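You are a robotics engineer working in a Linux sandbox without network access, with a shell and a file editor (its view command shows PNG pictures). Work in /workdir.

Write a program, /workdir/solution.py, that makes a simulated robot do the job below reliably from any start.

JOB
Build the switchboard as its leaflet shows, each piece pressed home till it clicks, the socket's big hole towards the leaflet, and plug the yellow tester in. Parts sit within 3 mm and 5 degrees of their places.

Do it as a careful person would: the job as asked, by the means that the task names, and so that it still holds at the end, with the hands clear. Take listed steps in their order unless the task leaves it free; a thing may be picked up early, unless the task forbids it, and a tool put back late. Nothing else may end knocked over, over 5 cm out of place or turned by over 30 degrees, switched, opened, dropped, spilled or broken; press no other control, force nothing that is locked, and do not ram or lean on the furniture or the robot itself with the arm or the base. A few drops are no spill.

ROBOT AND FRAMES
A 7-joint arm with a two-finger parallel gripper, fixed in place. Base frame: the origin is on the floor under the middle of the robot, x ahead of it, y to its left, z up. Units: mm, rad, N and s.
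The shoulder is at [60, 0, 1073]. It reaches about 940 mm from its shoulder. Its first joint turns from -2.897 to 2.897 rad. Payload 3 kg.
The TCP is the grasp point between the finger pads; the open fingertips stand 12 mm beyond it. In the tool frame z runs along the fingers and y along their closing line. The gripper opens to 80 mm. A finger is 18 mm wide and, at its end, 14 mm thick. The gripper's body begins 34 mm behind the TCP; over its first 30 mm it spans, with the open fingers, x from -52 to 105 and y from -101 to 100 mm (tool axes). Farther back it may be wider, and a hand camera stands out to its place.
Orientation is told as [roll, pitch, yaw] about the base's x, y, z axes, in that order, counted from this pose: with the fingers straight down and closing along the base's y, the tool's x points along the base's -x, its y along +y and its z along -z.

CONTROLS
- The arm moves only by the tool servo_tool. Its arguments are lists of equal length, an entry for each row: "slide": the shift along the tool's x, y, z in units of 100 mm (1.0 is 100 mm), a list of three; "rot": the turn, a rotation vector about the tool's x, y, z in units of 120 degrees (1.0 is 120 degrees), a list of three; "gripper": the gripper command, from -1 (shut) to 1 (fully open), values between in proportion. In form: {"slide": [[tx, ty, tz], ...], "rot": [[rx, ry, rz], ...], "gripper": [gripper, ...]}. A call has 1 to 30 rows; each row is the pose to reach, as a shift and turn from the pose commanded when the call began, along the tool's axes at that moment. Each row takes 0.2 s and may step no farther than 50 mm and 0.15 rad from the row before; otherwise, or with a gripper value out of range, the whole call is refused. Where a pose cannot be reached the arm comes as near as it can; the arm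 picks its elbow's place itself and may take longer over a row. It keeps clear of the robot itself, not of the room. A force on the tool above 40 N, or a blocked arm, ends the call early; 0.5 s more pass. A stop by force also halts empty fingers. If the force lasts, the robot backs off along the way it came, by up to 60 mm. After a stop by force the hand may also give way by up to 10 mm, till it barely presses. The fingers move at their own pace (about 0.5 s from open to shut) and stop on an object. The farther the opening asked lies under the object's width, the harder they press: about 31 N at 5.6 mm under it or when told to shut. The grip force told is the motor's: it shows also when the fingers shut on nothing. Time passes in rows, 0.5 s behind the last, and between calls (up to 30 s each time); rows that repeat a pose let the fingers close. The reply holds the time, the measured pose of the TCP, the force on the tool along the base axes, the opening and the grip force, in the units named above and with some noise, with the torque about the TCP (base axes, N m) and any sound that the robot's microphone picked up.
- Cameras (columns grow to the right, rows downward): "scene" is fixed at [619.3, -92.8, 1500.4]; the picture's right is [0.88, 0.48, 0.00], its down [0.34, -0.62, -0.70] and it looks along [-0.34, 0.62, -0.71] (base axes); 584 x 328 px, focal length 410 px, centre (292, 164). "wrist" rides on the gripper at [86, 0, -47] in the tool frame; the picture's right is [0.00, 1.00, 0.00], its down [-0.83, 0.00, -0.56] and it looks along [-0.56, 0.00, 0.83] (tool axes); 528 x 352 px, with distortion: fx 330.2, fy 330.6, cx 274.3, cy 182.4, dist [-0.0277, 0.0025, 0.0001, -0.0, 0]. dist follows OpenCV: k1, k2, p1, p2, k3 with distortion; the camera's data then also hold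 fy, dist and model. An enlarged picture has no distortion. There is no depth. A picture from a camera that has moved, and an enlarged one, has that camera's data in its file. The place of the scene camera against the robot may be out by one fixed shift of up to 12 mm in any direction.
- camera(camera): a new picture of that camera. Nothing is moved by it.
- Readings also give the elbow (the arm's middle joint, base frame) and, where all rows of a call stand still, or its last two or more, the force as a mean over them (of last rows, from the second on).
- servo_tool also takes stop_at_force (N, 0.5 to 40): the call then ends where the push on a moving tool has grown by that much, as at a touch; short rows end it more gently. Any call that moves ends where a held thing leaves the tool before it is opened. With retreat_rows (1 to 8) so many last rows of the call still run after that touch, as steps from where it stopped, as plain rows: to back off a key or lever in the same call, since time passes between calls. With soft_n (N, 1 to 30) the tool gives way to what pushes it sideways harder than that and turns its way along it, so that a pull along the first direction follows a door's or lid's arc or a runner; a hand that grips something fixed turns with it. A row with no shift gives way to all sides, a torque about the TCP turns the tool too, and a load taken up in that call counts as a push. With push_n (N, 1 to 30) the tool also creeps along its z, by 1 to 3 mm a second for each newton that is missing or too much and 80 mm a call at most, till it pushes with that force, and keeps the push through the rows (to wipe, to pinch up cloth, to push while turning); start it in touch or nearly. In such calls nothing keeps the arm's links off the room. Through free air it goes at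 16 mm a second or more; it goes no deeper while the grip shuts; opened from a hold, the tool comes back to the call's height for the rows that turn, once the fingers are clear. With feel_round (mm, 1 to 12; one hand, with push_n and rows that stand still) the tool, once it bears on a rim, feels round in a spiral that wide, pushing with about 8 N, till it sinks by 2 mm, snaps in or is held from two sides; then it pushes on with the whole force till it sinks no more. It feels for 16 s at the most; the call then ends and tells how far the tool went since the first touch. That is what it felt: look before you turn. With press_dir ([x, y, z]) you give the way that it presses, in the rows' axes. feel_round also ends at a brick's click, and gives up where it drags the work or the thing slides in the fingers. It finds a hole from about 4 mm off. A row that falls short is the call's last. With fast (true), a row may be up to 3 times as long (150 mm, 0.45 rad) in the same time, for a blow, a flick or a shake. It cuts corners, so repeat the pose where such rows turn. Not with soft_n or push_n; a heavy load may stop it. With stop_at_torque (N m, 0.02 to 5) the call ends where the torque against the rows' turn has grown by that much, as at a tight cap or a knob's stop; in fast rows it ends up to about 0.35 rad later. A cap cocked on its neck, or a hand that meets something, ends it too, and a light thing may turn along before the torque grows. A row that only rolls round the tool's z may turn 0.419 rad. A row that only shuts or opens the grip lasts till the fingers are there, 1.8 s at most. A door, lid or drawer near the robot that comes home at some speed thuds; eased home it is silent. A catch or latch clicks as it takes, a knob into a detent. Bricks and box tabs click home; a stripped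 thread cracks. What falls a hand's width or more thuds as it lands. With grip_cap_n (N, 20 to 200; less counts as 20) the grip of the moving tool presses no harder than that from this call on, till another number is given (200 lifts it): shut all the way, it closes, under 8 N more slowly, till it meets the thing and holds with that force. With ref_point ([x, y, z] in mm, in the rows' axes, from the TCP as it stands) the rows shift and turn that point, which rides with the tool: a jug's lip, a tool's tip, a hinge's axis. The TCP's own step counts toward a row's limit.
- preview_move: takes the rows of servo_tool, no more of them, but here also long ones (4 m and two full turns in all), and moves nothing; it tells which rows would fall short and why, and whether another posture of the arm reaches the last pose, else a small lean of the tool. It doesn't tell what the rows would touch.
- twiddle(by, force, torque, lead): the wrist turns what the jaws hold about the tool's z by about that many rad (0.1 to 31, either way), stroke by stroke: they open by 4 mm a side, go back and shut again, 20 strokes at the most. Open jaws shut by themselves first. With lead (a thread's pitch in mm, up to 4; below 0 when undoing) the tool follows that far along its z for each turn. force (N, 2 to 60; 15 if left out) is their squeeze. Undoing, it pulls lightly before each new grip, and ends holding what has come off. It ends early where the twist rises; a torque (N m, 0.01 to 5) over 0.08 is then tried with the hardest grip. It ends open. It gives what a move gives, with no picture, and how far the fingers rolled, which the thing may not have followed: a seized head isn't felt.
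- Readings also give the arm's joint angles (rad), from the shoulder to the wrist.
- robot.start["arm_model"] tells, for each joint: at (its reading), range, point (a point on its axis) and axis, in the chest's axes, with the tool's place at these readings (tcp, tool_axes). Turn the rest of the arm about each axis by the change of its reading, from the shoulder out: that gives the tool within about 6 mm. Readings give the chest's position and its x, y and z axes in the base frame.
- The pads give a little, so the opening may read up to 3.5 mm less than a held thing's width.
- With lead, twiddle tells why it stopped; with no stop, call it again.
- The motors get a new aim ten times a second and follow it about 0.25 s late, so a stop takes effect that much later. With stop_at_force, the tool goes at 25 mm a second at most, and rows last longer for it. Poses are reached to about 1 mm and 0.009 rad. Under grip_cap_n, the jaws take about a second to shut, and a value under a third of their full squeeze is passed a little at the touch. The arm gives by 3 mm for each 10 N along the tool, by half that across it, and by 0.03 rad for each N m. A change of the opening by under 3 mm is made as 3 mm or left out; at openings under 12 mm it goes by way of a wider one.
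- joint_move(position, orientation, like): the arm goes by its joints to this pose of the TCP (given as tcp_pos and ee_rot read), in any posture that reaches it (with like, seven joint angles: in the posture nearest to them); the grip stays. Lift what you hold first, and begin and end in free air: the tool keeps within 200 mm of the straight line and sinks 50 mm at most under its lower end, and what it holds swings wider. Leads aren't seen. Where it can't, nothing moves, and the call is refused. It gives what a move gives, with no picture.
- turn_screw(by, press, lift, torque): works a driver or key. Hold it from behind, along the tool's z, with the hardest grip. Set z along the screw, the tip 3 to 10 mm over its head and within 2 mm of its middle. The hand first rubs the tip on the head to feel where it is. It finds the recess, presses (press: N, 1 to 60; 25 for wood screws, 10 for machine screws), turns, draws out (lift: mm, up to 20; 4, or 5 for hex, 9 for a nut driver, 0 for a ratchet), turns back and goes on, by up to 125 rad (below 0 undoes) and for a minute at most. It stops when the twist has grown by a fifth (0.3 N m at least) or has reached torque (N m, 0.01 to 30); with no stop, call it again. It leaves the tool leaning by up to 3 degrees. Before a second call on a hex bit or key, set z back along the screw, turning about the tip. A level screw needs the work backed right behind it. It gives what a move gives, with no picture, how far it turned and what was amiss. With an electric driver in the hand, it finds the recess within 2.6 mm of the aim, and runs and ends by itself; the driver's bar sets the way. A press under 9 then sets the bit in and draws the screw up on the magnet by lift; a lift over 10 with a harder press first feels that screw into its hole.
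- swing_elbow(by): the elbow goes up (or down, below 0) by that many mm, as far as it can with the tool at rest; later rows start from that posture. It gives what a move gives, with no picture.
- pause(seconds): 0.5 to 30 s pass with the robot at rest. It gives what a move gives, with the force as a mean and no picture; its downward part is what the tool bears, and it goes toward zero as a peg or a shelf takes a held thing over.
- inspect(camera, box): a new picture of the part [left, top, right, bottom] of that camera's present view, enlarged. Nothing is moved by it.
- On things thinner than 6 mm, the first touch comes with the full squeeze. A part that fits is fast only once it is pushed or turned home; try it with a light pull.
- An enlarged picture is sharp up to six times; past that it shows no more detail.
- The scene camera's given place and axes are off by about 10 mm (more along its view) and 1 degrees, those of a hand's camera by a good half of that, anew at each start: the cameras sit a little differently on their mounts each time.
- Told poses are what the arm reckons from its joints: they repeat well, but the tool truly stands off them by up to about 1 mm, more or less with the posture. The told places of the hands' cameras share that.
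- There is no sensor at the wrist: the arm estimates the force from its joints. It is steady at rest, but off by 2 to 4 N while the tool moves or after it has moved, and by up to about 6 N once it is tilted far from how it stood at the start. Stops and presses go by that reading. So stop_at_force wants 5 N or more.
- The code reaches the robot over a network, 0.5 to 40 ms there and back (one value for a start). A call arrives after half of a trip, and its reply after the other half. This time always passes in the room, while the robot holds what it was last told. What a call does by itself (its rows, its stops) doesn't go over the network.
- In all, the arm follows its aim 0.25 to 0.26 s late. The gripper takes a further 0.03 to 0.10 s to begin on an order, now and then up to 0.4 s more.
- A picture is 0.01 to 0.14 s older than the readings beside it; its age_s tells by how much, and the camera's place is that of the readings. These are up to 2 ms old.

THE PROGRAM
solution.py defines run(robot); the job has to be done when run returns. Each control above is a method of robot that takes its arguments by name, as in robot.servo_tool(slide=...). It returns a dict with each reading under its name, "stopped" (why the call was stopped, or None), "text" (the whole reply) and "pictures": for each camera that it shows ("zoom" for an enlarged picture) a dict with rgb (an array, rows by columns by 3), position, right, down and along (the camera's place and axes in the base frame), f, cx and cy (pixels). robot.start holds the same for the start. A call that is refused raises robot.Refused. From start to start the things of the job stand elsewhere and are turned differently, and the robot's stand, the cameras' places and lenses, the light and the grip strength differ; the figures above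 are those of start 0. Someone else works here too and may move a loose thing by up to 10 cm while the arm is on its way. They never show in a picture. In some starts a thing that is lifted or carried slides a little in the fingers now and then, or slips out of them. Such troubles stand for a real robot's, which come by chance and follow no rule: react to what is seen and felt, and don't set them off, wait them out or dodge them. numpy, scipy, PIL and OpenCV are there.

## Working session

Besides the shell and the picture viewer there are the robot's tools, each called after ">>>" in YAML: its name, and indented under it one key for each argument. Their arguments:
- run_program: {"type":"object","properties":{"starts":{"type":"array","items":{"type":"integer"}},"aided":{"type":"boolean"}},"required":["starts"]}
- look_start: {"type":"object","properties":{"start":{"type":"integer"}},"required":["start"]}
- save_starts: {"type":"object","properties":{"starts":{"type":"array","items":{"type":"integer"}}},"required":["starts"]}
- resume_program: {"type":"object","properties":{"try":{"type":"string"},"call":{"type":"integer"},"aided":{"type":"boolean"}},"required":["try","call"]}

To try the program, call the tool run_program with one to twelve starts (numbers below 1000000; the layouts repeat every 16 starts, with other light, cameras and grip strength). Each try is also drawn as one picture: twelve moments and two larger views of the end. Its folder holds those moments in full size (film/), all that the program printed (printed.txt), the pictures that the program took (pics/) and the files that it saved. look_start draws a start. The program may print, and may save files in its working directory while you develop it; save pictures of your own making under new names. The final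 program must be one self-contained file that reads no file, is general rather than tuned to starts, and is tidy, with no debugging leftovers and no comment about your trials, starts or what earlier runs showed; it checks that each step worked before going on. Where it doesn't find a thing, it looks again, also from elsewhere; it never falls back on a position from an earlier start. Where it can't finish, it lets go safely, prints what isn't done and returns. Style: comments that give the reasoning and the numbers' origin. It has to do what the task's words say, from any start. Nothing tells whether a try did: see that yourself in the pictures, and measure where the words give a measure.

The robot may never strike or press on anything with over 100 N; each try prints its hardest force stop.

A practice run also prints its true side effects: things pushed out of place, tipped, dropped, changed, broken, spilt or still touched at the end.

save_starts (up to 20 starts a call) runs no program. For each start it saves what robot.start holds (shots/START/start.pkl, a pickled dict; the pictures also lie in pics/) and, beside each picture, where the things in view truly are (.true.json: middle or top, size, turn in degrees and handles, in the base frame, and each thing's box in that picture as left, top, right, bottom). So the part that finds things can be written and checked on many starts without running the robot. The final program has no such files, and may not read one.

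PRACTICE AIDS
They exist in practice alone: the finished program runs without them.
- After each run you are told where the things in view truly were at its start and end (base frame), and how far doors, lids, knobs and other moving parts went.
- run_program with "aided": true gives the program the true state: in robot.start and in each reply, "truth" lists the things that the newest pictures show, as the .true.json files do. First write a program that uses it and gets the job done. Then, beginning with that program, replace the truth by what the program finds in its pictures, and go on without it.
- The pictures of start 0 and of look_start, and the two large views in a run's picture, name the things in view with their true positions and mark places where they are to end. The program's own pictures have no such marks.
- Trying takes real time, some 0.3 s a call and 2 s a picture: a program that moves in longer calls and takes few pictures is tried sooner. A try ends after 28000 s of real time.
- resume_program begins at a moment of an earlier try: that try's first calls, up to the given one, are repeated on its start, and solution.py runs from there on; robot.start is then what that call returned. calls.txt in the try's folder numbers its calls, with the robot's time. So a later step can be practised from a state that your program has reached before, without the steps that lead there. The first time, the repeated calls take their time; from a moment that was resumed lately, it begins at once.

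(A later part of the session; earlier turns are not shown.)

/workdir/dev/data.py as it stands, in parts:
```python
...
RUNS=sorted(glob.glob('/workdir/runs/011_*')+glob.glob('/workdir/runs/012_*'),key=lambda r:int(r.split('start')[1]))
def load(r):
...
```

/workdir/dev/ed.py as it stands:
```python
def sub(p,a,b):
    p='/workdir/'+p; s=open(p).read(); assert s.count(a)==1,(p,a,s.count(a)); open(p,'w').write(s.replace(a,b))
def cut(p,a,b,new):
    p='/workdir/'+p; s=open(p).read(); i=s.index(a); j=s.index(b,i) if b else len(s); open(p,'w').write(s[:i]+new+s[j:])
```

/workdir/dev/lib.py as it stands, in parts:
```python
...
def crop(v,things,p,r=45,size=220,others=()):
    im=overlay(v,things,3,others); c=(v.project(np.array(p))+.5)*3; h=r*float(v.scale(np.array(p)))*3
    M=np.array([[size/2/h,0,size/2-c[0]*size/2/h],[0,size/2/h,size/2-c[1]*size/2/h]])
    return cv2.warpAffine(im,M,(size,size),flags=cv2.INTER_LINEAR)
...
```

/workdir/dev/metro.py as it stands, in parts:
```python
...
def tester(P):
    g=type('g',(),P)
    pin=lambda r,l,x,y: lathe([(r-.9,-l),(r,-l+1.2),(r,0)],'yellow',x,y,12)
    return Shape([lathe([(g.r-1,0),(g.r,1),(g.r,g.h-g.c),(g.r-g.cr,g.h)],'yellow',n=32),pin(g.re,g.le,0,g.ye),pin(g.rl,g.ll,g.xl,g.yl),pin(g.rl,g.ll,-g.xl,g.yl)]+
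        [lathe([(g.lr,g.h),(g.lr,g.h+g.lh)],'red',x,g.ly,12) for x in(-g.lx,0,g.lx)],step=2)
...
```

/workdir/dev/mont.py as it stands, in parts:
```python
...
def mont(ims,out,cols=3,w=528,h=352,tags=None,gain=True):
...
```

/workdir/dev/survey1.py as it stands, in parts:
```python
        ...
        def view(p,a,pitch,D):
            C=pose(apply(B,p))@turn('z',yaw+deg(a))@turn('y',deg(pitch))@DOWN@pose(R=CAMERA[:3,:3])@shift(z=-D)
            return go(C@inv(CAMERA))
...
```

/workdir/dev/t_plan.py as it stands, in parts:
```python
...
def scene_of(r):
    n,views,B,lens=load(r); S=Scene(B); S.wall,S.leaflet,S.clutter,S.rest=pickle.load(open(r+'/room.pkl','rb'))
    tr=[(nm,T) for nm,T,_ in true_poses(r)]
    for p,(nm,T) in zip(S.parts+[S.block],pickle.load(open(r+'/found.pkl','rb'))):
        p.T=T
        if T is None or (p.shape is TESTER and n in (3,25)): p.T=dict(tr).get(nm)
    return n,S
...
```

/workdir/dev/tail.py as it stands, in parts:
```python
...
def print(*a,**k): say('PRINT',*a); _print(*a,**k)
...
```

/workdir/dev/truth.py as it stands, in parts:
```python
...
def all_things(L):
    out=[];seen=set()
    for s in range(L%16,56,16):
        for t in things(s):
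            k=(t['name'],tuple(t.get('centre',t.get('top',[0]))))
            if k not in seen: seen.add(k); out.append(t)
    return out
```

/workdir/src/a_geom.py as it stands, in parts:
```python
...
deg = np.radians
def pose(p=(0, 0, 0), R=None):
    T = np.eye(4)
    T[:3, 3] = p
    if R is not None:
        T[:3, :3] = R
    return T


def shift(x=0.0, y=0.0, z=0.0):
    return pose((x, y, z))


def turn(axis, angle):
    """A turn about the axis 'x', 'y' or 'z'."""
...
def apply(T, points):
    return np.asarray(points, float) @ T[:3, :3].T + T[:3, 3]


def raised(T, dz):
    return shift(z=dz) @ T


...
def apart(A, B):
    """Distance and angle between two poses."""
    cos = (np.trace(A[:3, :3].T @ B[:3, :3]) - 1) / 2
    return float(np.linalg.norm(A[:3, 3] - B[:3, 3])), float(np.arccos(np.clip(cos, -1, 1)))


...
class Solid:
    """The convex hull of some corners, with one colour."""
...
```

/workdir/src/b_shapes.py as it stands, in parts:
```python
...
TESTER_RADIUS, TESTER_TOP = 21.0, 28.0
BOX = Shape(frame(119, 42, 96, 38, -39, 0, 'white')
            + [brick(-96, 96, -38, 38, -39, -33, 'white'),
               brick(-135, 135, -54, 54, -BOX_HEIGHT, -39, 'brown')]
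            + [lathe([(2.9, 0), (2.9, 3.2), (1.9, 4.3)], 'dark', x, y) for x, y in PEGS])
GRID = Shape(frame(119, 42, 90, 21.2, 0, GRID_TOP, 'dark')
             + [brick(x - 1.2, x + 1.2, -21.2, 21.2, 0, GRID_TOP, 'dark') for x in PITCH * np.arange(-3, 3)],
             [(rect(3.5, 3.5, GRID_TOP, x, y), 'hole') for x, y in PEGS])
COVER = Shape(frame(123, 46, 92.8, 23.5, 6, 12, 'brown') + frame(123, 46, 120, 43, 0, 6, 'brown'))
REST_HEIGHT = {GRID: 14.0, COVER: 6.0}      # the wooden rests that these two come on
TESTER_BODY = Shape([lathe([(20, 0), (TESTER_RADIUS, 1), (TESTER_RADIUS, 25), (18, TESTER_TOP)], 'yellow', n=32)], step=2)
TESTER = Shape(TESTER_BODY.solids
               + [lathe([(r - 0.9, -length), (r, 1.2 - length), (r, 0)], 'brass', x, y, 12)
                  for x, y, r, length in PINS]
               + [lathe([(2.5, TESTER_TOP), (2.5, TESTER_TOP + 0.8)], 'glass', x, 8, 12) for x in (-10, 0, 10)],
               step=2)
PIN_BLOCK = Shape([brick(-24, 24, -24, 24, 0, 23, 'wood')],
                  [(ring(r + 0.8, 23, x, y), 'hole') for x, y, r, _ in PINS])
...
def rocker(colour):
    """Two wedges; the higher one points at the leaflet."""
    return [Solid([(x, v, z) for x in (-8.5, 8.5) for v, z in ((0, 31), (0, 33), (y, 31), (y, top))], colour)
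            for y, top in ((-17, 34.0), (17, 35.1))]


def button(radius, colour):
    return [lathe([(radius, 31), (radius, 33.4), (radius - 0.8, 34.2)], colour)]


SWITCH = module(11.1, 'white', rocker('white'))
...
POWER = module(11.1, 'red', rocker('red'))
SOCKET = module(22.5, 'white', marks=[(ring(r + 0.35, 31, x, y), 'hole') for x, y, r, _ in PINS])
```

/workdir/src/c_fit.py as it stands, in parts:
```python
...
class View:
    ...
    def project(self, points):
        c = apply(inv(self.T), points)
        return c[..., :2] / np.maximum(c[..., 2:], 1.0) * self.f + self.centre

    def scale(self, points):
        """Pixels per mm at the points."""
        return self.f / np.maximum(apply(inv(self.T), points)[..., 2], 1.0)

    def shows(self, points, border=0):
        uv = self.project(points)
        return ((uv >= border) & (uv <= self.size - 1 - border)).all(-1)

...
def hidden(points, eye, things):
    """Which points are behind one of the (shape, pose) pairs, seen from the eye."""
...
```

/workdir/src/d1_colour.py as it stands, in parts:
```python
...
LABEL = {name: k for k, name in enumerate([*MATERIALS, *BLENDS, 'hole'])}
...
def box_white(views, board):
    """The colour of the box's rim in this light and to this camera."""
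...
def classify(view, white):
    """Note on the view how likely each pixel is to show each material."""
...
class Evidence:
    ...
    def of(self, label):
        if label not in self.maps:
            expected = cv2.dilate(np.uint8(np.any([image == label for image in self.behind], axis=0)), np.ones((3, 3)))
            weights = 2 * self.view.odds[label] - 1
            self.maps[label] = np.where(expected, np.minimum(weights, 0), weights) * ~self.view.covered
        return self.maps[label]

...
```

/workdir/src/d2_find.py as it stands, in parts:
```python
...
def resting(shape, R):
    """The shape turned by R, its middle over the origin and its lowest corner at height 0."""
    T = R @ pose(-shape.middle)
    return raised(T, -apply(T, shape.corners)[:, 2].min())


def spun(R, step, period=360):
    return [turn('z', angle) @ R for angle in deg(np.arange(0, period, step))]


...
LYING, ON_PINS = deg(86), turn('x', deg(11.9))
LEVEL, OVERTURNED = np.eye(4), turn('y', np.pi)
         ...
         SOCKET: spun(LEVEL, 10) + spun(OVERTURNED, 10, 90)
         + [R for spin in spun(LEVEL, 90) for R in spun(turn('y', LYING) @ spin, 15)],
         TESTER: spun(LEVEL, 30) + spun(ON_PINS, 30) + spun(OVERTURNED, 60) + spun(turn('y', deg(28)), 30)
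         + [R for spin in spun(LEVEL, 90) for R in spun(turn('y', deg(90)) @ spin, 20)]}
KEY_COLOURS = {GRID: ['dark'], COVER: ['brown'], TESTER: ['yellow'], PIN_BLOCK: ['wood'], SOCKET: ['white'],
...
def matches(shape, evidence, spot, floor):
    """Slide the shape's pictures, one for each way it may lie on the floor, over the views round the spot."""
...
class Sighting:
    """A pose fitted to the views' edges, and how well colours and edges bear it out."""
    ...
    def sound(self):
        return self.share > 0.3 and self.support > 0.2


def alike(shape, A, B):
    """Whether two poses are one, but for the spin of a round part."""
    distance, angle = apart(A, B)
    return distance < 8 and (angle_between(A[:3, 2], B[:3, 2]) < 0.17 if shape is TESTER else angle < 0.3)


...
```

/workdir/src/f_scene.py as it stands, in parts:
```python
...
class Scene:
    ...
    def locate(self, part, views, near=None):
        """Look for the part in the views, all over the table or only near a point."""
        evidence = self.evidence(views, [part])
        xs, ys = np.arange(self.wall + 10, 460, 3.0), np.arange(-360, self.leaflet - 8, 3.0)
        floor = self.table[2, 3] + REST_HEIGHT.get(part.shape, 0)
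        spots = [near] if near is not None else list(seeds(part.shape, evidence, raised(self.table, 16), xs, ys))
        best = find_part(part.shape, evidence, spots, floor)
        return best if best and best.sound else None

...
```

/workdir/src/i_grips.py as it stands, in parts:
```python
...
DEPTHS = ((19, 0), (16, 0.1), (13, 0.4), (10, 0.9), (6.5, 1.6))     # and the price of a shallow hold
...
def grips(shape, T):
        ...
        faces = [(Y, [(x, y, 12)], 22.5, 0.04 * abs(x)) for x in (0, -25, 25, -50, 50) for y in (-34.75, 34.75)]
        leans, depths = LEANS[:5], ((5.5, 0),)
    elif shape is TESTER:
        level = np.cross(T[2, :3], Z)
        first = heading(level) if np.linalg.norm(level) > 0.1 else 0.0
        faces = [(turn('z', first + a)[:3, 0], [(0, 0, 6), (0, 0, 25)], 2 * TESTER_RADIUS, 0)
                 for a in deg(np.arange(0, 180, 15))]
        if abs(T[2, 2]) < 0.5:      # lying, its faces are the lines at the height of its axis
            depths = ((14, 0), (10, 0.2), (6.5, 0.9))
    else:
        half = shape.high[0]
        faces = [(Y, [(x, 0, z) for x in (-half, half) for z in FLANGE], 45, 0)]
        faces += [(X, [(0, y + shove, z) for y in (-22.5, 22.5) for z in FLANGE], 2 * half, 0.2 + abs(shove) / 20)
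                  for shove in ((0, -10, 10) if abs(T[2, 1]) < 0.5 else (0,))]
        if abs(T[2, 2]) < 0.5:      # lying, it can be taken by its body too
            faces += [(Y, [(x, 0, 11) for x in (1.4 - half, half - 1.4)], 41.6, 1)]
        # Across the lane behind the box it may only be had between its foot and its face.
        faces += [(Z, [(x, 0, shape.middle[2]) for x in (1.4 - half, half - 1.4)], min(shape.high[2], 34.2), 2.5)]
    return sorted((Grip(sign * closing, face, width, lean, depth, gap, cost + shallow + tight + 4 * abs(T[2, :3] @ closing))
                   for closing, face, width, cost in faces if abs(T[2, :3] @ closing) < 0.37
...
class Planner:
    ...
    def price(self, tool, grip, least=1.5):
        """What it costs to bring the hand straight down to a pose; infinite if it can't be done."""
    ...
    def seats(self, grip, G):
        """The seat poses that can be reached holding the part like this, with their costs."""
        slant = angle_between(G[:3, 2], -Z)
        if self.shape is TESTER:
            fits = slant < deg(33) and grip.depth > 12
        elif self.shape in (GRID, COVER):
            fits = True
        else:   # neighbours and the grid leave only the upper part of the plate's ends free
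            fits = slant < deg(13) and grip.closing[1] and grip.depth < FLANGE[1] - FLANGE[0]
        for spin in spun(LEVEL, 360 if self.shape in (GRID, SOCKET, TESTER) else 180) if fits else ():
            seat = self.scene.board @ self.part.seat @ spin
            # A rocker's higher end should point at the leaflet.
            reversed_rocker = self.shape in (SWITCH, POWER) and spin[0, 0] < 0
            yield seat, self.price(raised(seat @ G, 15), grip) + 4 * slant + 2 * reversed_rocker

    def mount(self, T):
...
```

View /tmp/a.png

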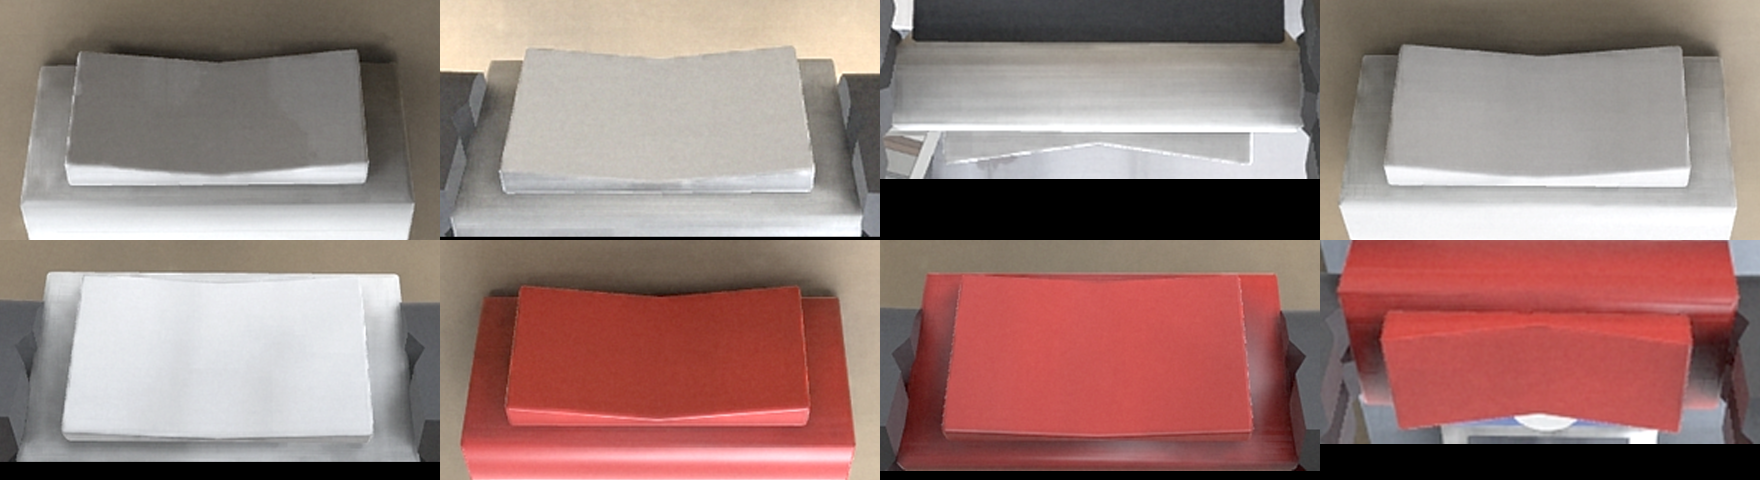

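```bash
cd /workdir/dev; python - <<'E'
from ed import *
cut('src/b_shapes.py','''    """Two wedges; the higher''','def button','''    """Two wedges that meet in a shallow V."""
    return [Solid([(x, v, z) for x in (-8.5, 8.5) for v, z in ((0, 31), (0, 32.4), (y, 31), (y, 34.7))], colour)
            for y in (-17, 17)]


''')
sub('src/i_grips.py','''            # A rocker's higher end should point at the leaflet.
            reversed_rocker = self.shape in (SWITCH, POWER) and spin[0, 0] < 0
            yield seat, self.price(raised(seat @ G, 15), grip) + 4 * slant + 2 * reversed_rocker
''','''            yield seat, self.price(raised(seat @ G, 15), grip) + 4 * slant
''')
sub('src/i_grips.py','''            depths = ((14, 0), (10, 0.2), (6.5, 0.9))
''','''            depths = ((14, 0), (10, 0.2), (6.5, 0.9))
        elif T[2, 2] < 0:           # overturned, its pins must stay clear of the hand
            depths = DEPTHS[2:]
''')
p='src/d2_find.py'
sub(p,'''+ [R for spin in spun(LEVEL, 90) for R in spun(turn('y', LYING) @ spin, 15)],
         TESTER: spun(LEVEL, 30) + spun(ON_PINS, 30) + spun(OVERTURNED, 60) + spun(turn('y', deg(28)), 30)
         + [R for spin in spun(LEVEL, 90) for R in spun(turn('y', deg(90)) @ spin, 20)]}''','''+ [R for spin in spun(LEVEL, 90) for R in spun(turn('y', LYING) @ spin, 15)]}''')
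sub(p,'''        return self.share > 0.3 and self.support > 0.2
''','''        """Deep shade spoils the colours, so edges alone will do where nearly all of them fit."""
        return (self.share > 0.3 and self.support > 0.2) or (self.share > -0.1 and self.support > 0.55)
''')
cut(p,"def alike(",None,'''def alike(A, B):
    distance, angle = apart(A, B)
    return distance < 8 and angle < 0.3


def find_part(shape, evidence, spots, floor):
    """The best sighting of the shape resting on the floor near one of the spots, or None."""
    guesses = sorted((m for spot in spots for m in matches(shape, evidence, spot, floor)), key=lambda m: -m[0])
    tried = []
    for score, T in guesses:
        if len(tried) < 8 and score > 0.7 * guesses[0][0] and not any(alike(T, other) for other in tried):
            tried.append(T)
    if shape is COVER:      # it lies on its rest, or hangs off it at either end or side
        hanging = [raised(resting(shape, turn(axis, angle)), -REST_HEIGHT[COVER] - dz) for dz in (0, 2)
                   for axis, angle in (('x', 0), ('x', 0.07), ('x', -0.07), ('y', 0.04), ('y', -0.04))]
        tried = tried[:2] + [T @ other for T in tried[:1] for other in hanging]
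    best = max((Sighting(shape, T, evidence) for T in tried), key=lambda s: s.score, default=None)
    if best and shape in (GRID, SOCKET, PIN_BLOCK):     # only the holes tell their spins apart
        spins = spun(LEVEL, 180 if shape is GRID else 90)
        best = max((Sighting(shape, best.T @ spin, evidence, reaches=(2.5, 1.5, 1)) for spin in spins), key=lambda s: s.score)
    return best


def find_tester(evidence, spots, floor):
    """The tester may lean on anything, so it is sought in space: first as a yellow ball, then
    its axis, then which end has the pins and how it is spun."""
    steps = np.arange(-42, 43, 3.0)
    block = np.stack(np.meshgrid(steps, steps, floor + np.arange(14, 100, 3.0)), -1).reshape(-1, 3)
    points = np.vstack([block + spot * [1, 1, 0] for spot in spots])
    votes = np.zeros(len(points))
    for e in evidence:
        shown = np.flatnonzero(e.view.shows(points))
        shown = shown[~hidden(points[shown], e.view.eye, e.known)]
        if len(shown):
            size = int(np.median(e.view.scale(points[shown])) * 1.8 * TESTER_RADIUS)
            u, v = e.view.project(points[shown]).round().astype(int).T
            votes[shown] += cv2.blur(e.of(LABEL['yellow']), (size, size))[v, u] + 0.2
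    middle = pose(points[votes.argmax()])
    axes = [R for tilt in deg(np.arange(0, 91, 15)) for R in spun(turn('y', tilt), 15 / max(np.sin(tilt), 0.04))]
    guesses = [middle @ R @ pose(-TESTER_BODY.middle) for R in axes]
    spread = (6, 6, 6, 0.3, 0.3, 0.3)
    bodies = sorted((Sighting(TESTER_BODY, T, evidence, spread, (4, 2)) for T in guesses), key=lambda s: -s.score)
    distinct = [body for k, body in enumerate(bodies[:25])
                if all(abs(body.T[:3, 2] @ other.T[:3, 2]) < np.cos(0.15) for other in bodies[:k])]
    tried = []
    for body, flip in itertools.product(distinct[:3], (LEVEL, shift(z=TESTER_TOP) @ OVERTURNED)):
        spins = [Sighting(TESTER, body.T @ flip @ spin, evidence, spread, (1.5,)) for spin in spun(LEVEL, 20)]
        tried += sorted(spins, key=lambda s: -s.score)[:2]
    found = [Sighting(TESTER, s.T, evidence, spread, (2.5, 1.5, 1)) for s in tried]
    return max((s for s in found if apply(s.T, TESTER.corners)[:, 2].min() > floor - 4), key=lambda s: s.score, default=None)
''')
sub('src/f_scene.py',"        best = find_part(part.shape, evidence, spots, floor)\n","""        if not spots:
            return None
        best = find_tester(evidence, spots, floor) if part.shape is TESTER else find_part(part.shape, evidence, spots, floor)
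""")
E
cat > t_tester.py <<'E'
from t_plan import *
for r in RUNS:
    n=int(r.split('start')[1])
    if sel and n not in sel: continue
    n,S=scene_of(r); _,views,B,lens=load(r); S.white=box_white(views,B)
    for v in views: classify(v,S.white)
    p=S.parts[9]; t=[t for t in truth.all_things(n) if t['name']=='socket tester'][0]
    for q in S.parts[1:8]+[S.block]: q.T=None
    t0=time.time(); s=S.locate(p,views); dt=time.time()-t0
    if not s: print(n,'NONE'); continue
    m=apply(s.T,TESTER.middle)
    print(n,(m-t['centre']).round(),'tilt',np.degrees(np.arccos(s.T[2,2])).round(),t['tilt'],'share %.2f sup %.2f'%(s.share,s.support),round(dt))
    vs=sorted([v for v in views if v.shows(m,25) and not hidden(m[None]+[0,0,8],v.eye,[(BOX,B)]+v.screens)[0]],key=lambda v:-v.scale(m))
    cv2.imwrite(r+'/tester.png',np.hstack([crop(v,[(TESTER,s.T)],m,36,200) for v in (vs+vs)[:2]])[...,::-1])
E
export OMP_NUM_THREADS=1 OPENBLAS_NUM_THREADS=1; time (python t_tester.py 0 1 2 3 4 5 6 7 > /tmp/o1 2>&1 & python t_tester.py 24 25 26 27 28 29 30 31 >/tmp/o2 2>&1; wait); cat /tmp/o1 /tmp/o2 | cut -c1-230; python -c "
from data import *
mont([cv2.imread(r+'/tester.png')[...,::-1] for r in RUNS],'/tmp/a.png',cols=4,w=400,h=200,gain=False,tags=[r[-7:] for r in RUNS])"
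```

```text
0 [-0. -0.  1.] tilt 13.0 12 share 0.85 sup 0.43 11
1 [ 7. 16. -0.] tilt 89.0 90 share 0.65 sup 0.25 9
2 [ 1. -0.  1.] tilt 90.0 90 share 0.87 sup 0.45 10
3 [-1.  2.  0.] tilt 30.0 28 share 0.88 sup 0.43 8
4 [0. 1. 1.] tilt 0.0 0 share 0.92 sup 0.40 10
5 [1. 1. 1.] tilt 5.0 5 share 0.83 sup 0.36 10
6 [-1. -1.  1.] tilt 2.0 0 share 0.88 sup 0.40 11
7 [ 0.  0. -0.] tilt 90.0 90 share 0.93 sup 0.35 10
24 [ 1. -0.  0.] tilt 89.0 90 share 0.96 sup 0.34 9
25 [ 0.  1. -1.] tilt 89.0 90 share 0.75 sup 0.47 5
26 [ 0. -1.  0.] tilt 2.0 0 share 0.86 sup 0.36 6
27 [ 2. -1.  1.] tilt 16.0 15 share 0.81 sup 0.43 11
28 [-0. -1.  0.] tilt 1.0 0 share 0.89 sup 0.46 9
29 [-1. -1.  0.] tilt 1.0 0 share 0.91 sup 0.46 11
30 [-1. -1.  1.] tilt 89.0 90 share 0.88 sup 0.39 6
31 [-0. -1.  2.] tilt 91.0 90 share 0.88 sup 0.38 5
real	1m19.411s
user	2m21.743s
sys	0m0.818s
```

View /tmp/a.png

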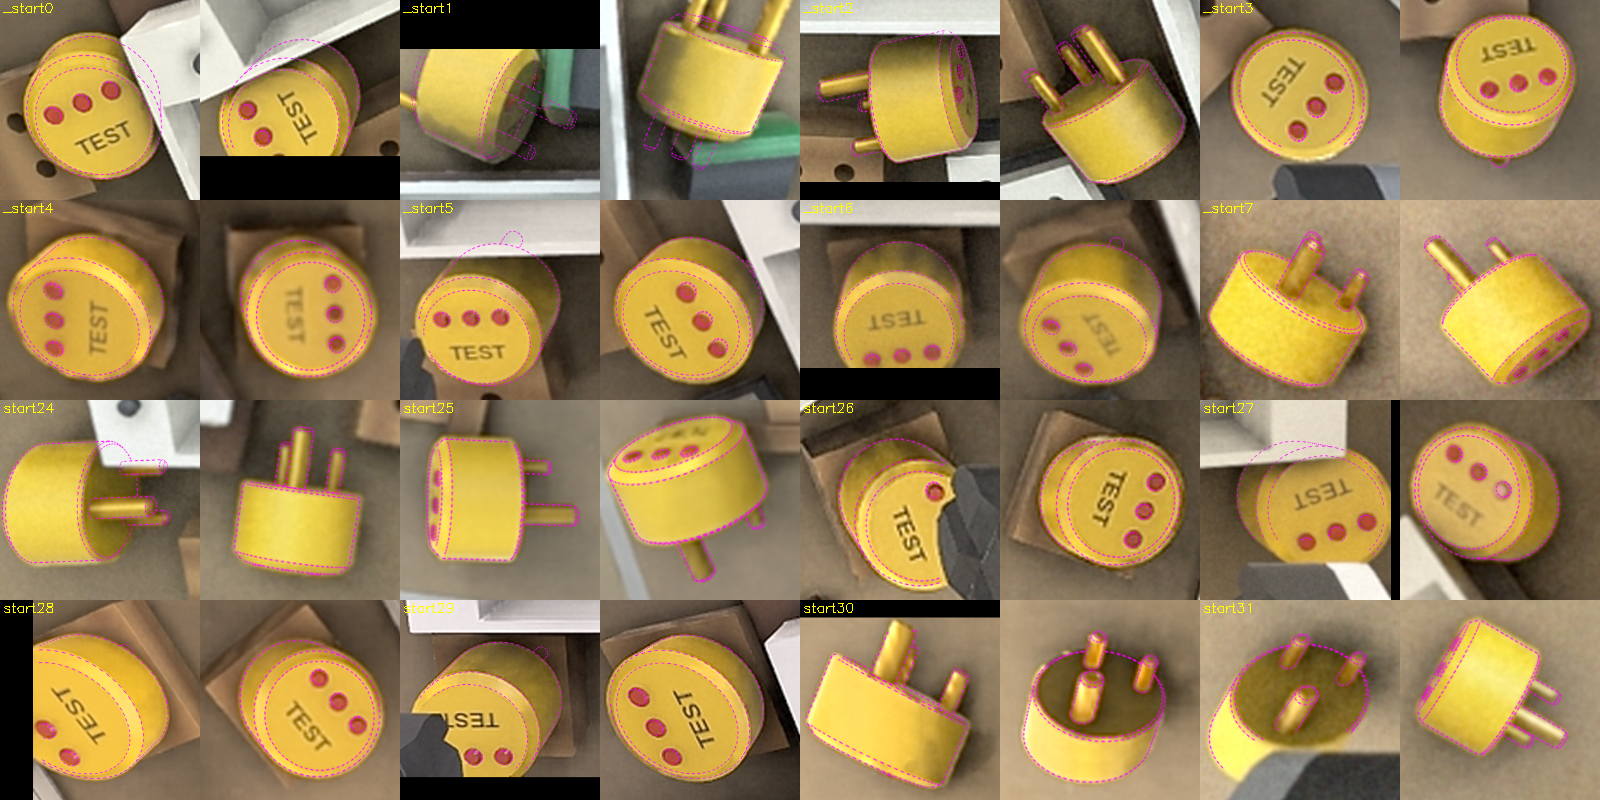

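```bash
cd /workdir; wc -l src/*.py dev/*.py; cat src/a_geom.py src/b_shapes.py
```

```text
   182 src/a_geom.py
    58 src/b_shapes.py
   216 src/c_fit.py
   105 src/d0_box.py
   100 src/d1_colour.py
   147 src/d2_find.py
   184 src/e_arm.py
   130 src/f_scene.py
   104 src/g_hand.py
   109 src/h_pilot.py
   255 src/i_grips.py
   104 src/j_look.py
   173 src/k_handle.py
    99 src/l_job.py
    41 dev/base0.py
    22 dev/cal1.py
    32 dev/cal2.py
    38 dev/data.py
     4 dev/ed.py
    42 dev/exp1.py
    19 dev/fake.py
    13 dev/kin0.py
    32 dev/lib.py
     2 dev/maps.py
    63 dev/metro.py
    15 dev/mont.py
     8 dev/ov.py
    10 dev/showlog.py
    30 dev/survey1.py
    34 dev/survey2.py
    11 dev/t_box.py
    20 dev/t_find.py
     6 dev/t_ik.py
    28 dev/t_plan.py
    25 dev/t_scene.py
    14 dev/t_tester.py
    95 dev/tail.py
    26 dev/tri.py
    15 dev/truth.py
  2611 total
import itertools
import cv2
import numpy as np
from scipy import ndimage
from scipy.linalg import block_diag
from scipy.optimize import least_squares
from scipy.spatial import ConvexHull
from scipy.spatial.transform import Rotation

# ======================================================================
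# Poses: 4 x 4 matrices, lengths in mm
# ======================================================================
UP = np.array([0.0, 0.0, 1.0])
deg = np.radians


def pose(p=(0, 0, 0), R=None):
    T = np.eye(4)
    T[:3, 3] = p
    if R is not None:
        T[:3, :3] = R
    return T


def shift(x=0.0, y=0.0, z=0.0):
    return pose((x, y, z))


def turn(axis, angle):
    """A turn about the axis 'x', 'y' or 'z'."""
    i, j = {'x': (1, 2), 'y': (2, 0), 'z': (0, 1)}[axis]
    T = np.eye(4)
    T[i, i] = T[j, j] = np.cos(angle)
    T[j, i] = np.sin(angle)
    T[i, j] = -T[j, i]
    return T


def rotmat(rotvec):
    return cv2.Rodrigues(np.array(rotvec, float))[0]


def rotvec(R):
    return Rotation.from_matrix(R[:3, :3]).as_rotvec()


def inv(T):
    return pose(-T[:3, :3].T @ T[:3, 3], T[:3, :3].T)


def apply(T, points):
    return np.asarray(points, float) @ T[:3, :3].T + T[:3, 3]


def raised(T, dz):
    return shift(z=dz) @ T


def unit(v):
    return v / (np.linalg.norm(v, axis=-1, keepdims=True) + 1e-12)


def angle_between(a, b):
    return float(np.arccos(np.clip(unit(a) @ unit(b), -1, 1)))


def apart(A, B):
    """Distance and angle between two poses."""
    cos = (np.trace(A[:3, :3].T @ B[:3, :3]) - 1) / 2
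    return float(np.linalg.norm(A[:3, 3] - B[:3, 3])), float(np.arccos(np.clip(cos, -1, 1)))


def between(A, B, t):
    """The pose the fraction t of the straight way from A to B."""
    R = A[:3, :3] @ rotmat(t * rotvec(A[:3, :3].T @ B[:3, :3]))
    return pose(A[:3, 3] + t * (B[:3, 3] - A[:3, 3]), R)


def heading(v):
    return float(np.arctan2(v[1], v[0]))


def wrap(a):
    return (a + np.pi) % (2 * np.pi) - np.pi


# ======================================================================
# Shapes: unions of convex solids, used both for seeing and for planning
# ======================================================================
class Solid:
    """The convex hull of some corners, with one colour."""

    def __init__(self, corners, colour='white'):
        self.corners = np.array(corners, float)
        self.colour = colour
        hull = ConvexHull(self.corners)
        eq = hull.equations
        self.planes = eq[np.unique(eq.round(4) + 0.0, axis=0, return_index=True)[1]]
        self.edges = []         # (end, end, normal, normal)
        for i, neighbours in enumerate(hull.neighbors):
            for j in neighbours:
                if j > i and eq[i, :3] @ eq[j, :3] < 0.9995:
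                    a, b = np.intersect1d(hull.simplices[i], hull.simplices[j])
                    self.edges.append((self.corners[a], self.corners[b], eq[i, :3], eq[j, :3]))

    def moved(self, T):
        return Solid(apply(T, self.corners), self.colour)

    def distance(self, points):
        """A lower bound of the distance to the solid; below 0 inside it."""
        return (points @ self.planes[:, :3].T + self.planes[:, 3]).max(-1)

    def blocks(self, points, eye):
        """Whether the solid stands between each point and the eye."""
        d = points @ self.planes[:, :3].T + self.planes[:, 3] + 0.05
        rate = self.planes[:, :3] @ eye + self.planes[:, 3] + 0.05 - d
        t = -d / np.where(np.abs(rate) < 1e-9, 1e-9, rate)
        enter = np.where(rate < 0, t, 0).max(1)
        leave = np.where(rate >= 0, t, 1).min(1)
        return np.maximum(enter, 0) < np.minimum(leave, 1)


def rect(hx, hy, z, x=0.0, y=0.0):
    return [(x - hx, y - hy, z), (x + hx, y - hy, z), (x + hx, y + hy, z), (x - hx, y + hy, z)]


def ring(r, z, x=0.0, y=0.0, n=16):
    return [(x + r * np.cos(a), y + r * np.sin(a), z) for a in np.arange(n) * 2 * np.pi / n]


def brick(x0, x1, y0, y1, z0, z1, colour='white'):
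    return Solid(list(itertools.product((x0, x1), (y0, y1), (z0, z1))), colour)


def lathe(profile, colour, x=0.0, y=0.0, n=16):
    """A round solid about z from (radius, height) pairs."""
    return Solid([p for r, z in profile for p in ring(r, z, x, y, n)], colour)


def frame(hx, hy, wx, wy, z0, z1, colour):
    """A rectangular frame: outer half sizes hx, hy, window half sizes wx, wy."""
    return [brick(-hx, hx, -hy, -wy, z0, z1, colour), brick(-hx, hx, wy, hy, z0, z1, colour),
            brick(-hx, -wx, -wy, wy, z0, z1, colour), brick(wx, hx, -wy, wy, z0, z1, colour)]


class Shape:
    """Solids, and marks (outlines of holes on faces that look up, with their colour)."""

    def __init__(self, solids, marks=(), step=3.0):
        self.solids = sorted(solids, key=lambda solid: solid.corners[:, 2].mean())
        self.marks = [(np.array(outline, float), colour) for outline, colour in marks]
        self.corners = np.vstack([s.corners for s in solids])
        self.low, self.high = self.corners.min(0), self.corners.max(0)
        self.middle = (self.low + self.high) / 2
        self.radius = float(np.linalg.norm(self.corners - self.middle, axis=1).max())
        edges = [e for s in solids for e in s.edges]
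        for outline, _ in self.marks:
            edges += [(a, b, UP, UP) for a, b in zip(outline, np.roll(outline, 1, 0))]
        rows = []
        for a, b, n1, n2 in edges:
            length = np.linalg.norm(b - a)
            n = max(1, int(round(length / step)))
            rows += [np.r_[a + (b - a) * (k + 0.5) / n, (b - a) / length, n1, n2, length / n]
                     for k in range(n)]
        rows = np.array(rows)
        p, n1, n2 = rows[:, 0:3], rows[:, 6:9], rows[:, 9:12]
        # Where two solids meet flush, the seam is no edge.
        buried1 = self.distance(p + 0.1 * n1 - 0.05 * n2) < 0
        buried2 = self.distance(p + 0.1 * n2 - 0.05 * n1) < 0
        hollow = self.distance(p + 0.1 * (n1 + n2)) < 0
        rows = rows[np.where(buried1 | buried2, hollow & (buried1 ^ buried2), True)]
        self.points, self.tangents, self.n1, self.n2 = (rows[:, k:k + 3] for k in (0, 3, 6, 9))
        self.lengths = rows[:, 12]
        # Facets of a round face (under 35 degrees apart) only show as its outline.
        cos = (self.n1 * self.n2).sum(1)
        self.sharp = (cos < np.cos(deg(35))) | (cos > 0.9999)

    def distance(self, points):
        return np.min([s.distance(points) for s in self.solids], axis=0)

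    def blocks(self, points, eye):
        return np.any([s.blocks(points, eye) for s in self.solids], axis=0)
# ======================================================================
# The kit. Sizes were measured in calibrated close-ups, to about 0.3 mm.
# In the board's frame the origin is the middle of the box's rim, x runs
# from the light switches to the socket and y points at the leaflet.
# ======================================================================
BOX_HEIGHT = 49.5               # the rim above the table
PITCH = 22.8                    # from one window of the grid to the next
GRID_TOP = 6.0
FLANGE = (22.7, 31.0)           # a module's face plate: lower and upper side above its foot
PEGS = ((-106.0, 0.0), (106.0, 20.0))
# The socket's holes and the tester's pins: x, y, radius and length of the pin.
PINS = ((0.0, 12.5, 3.5, 20.6), (9.53, -9.72, 2.5, 15.9), (-9.53, -9.72, 2.5, 15.9))
TESTER_RADIUS, TESTER_TOP = 21.0, 28.0

BOX = Shape(frame(119, 42, 96, 38, -39, 0, 'white')
            + [brick(-96, 96, -38, 38, -39, -33, 'white'),
               brick(-135, 135, -54, 54, -BOX_HEIGHT, -39, 'brown')]
            + [lathe([(2.9, 0), (2.9, 3.2), (1.9, 4.3)], 'dark', x, y) for x, y in PEGS])
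GRID = Shape(frame(119, 42, 90, 21.2, 0, GRID_TOP, 'dark')
             + [brick(x - 1.2, x + 1.2, -21.2, 21.2, 0, GRID_TOP, 'dark') for x in PITCH * np.arange(-3, 3)],
             [(rect(3.5, 3.5, GRID_TOP, x, y), 'hole') for x, y in PEGS])
COVER = Shape(frame(123, 46, 92.8, 23.5, 6, 12, 'brown') + frame(123, 46, 120, 43, 0, 6, 'brown'))
REST_HEIGHT = {GRID: 14.0, COVER: 6.0}      # the wooden rests that these two come on
TESTER_BODY = Shape([lathe([(20, 0), (TESTER_RADIUS, 1), (TESTER_RADIUS, 25), (18, TESTER_TOP)], 'yellow', n=32)], step=2)
TESTER = Shape(TESTER_BODY.solids
               + [lathe([(r - 0.9, -length), (r, 1.2 - length), (r, 0)], 'brass', x, y, 12)
                  for x, y, r, length in PINS]
               + [lathe([(2.5, TESTER_TOP), (2.5, TESTER_TOP + 0.8)], 'glass', x, 8, 12) for x in (-10, 0, 10)],
               step=2)
PIN_BLOCK = Shape([brick(-24, 24, -24, 24, 0, 23, 'wood')],
                  [(ring(r + 0.8, 23, x, y), 'hole') for x, y, r, _ in PINS])


def module(half_width, colour, extras=(), marks=()):
    """A dark body with a chamfered foot under a face plate that is 45 mm long."""
    x, y = half_width - 1.35, 20.8
    body = Solid(rect(x - 2, y - 2, 0) + rect(x, y, 2.2) + rect(x, y, FLANGE[0]), 'dark')
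    plate = brick(-half_width, half_width, -22.5, 22.5, *FLANGE, colour)
    return Shape([body, plate, *extras], marks, step=2)


def rocker(colour):
    """Two wedges that meet in a shallow V."""
    return [Solid([(x, v, z) for x in (-8.5, 8.5) for v, z in ((0, 31), (0, 32.4), (y, 31), (y, 34.7))], colour)
            for y in (-17, 17)]


def button(radius, colour):
    return [lathe([(radius, 31), (radius, 33.4), (radius - 0.8, 34.2)], colour)]


SWITCH = module(11.1, 'white', rocker('white'))
BELL = module(11.1, 'blue', button(7.3, 'white'))
BREAKER = module(11.1, 'dark', button(5, 'orange'))
LAMP = module(11.1, 'green', button(6, 'green'))
POWER = module(11.1, 'red', rocker('red'))
SOCKET = module(22.5, 'white', marks=[(ring(r + 0.35, 31, x, y), 'hole') for x, y, r, _ in PINS])
```

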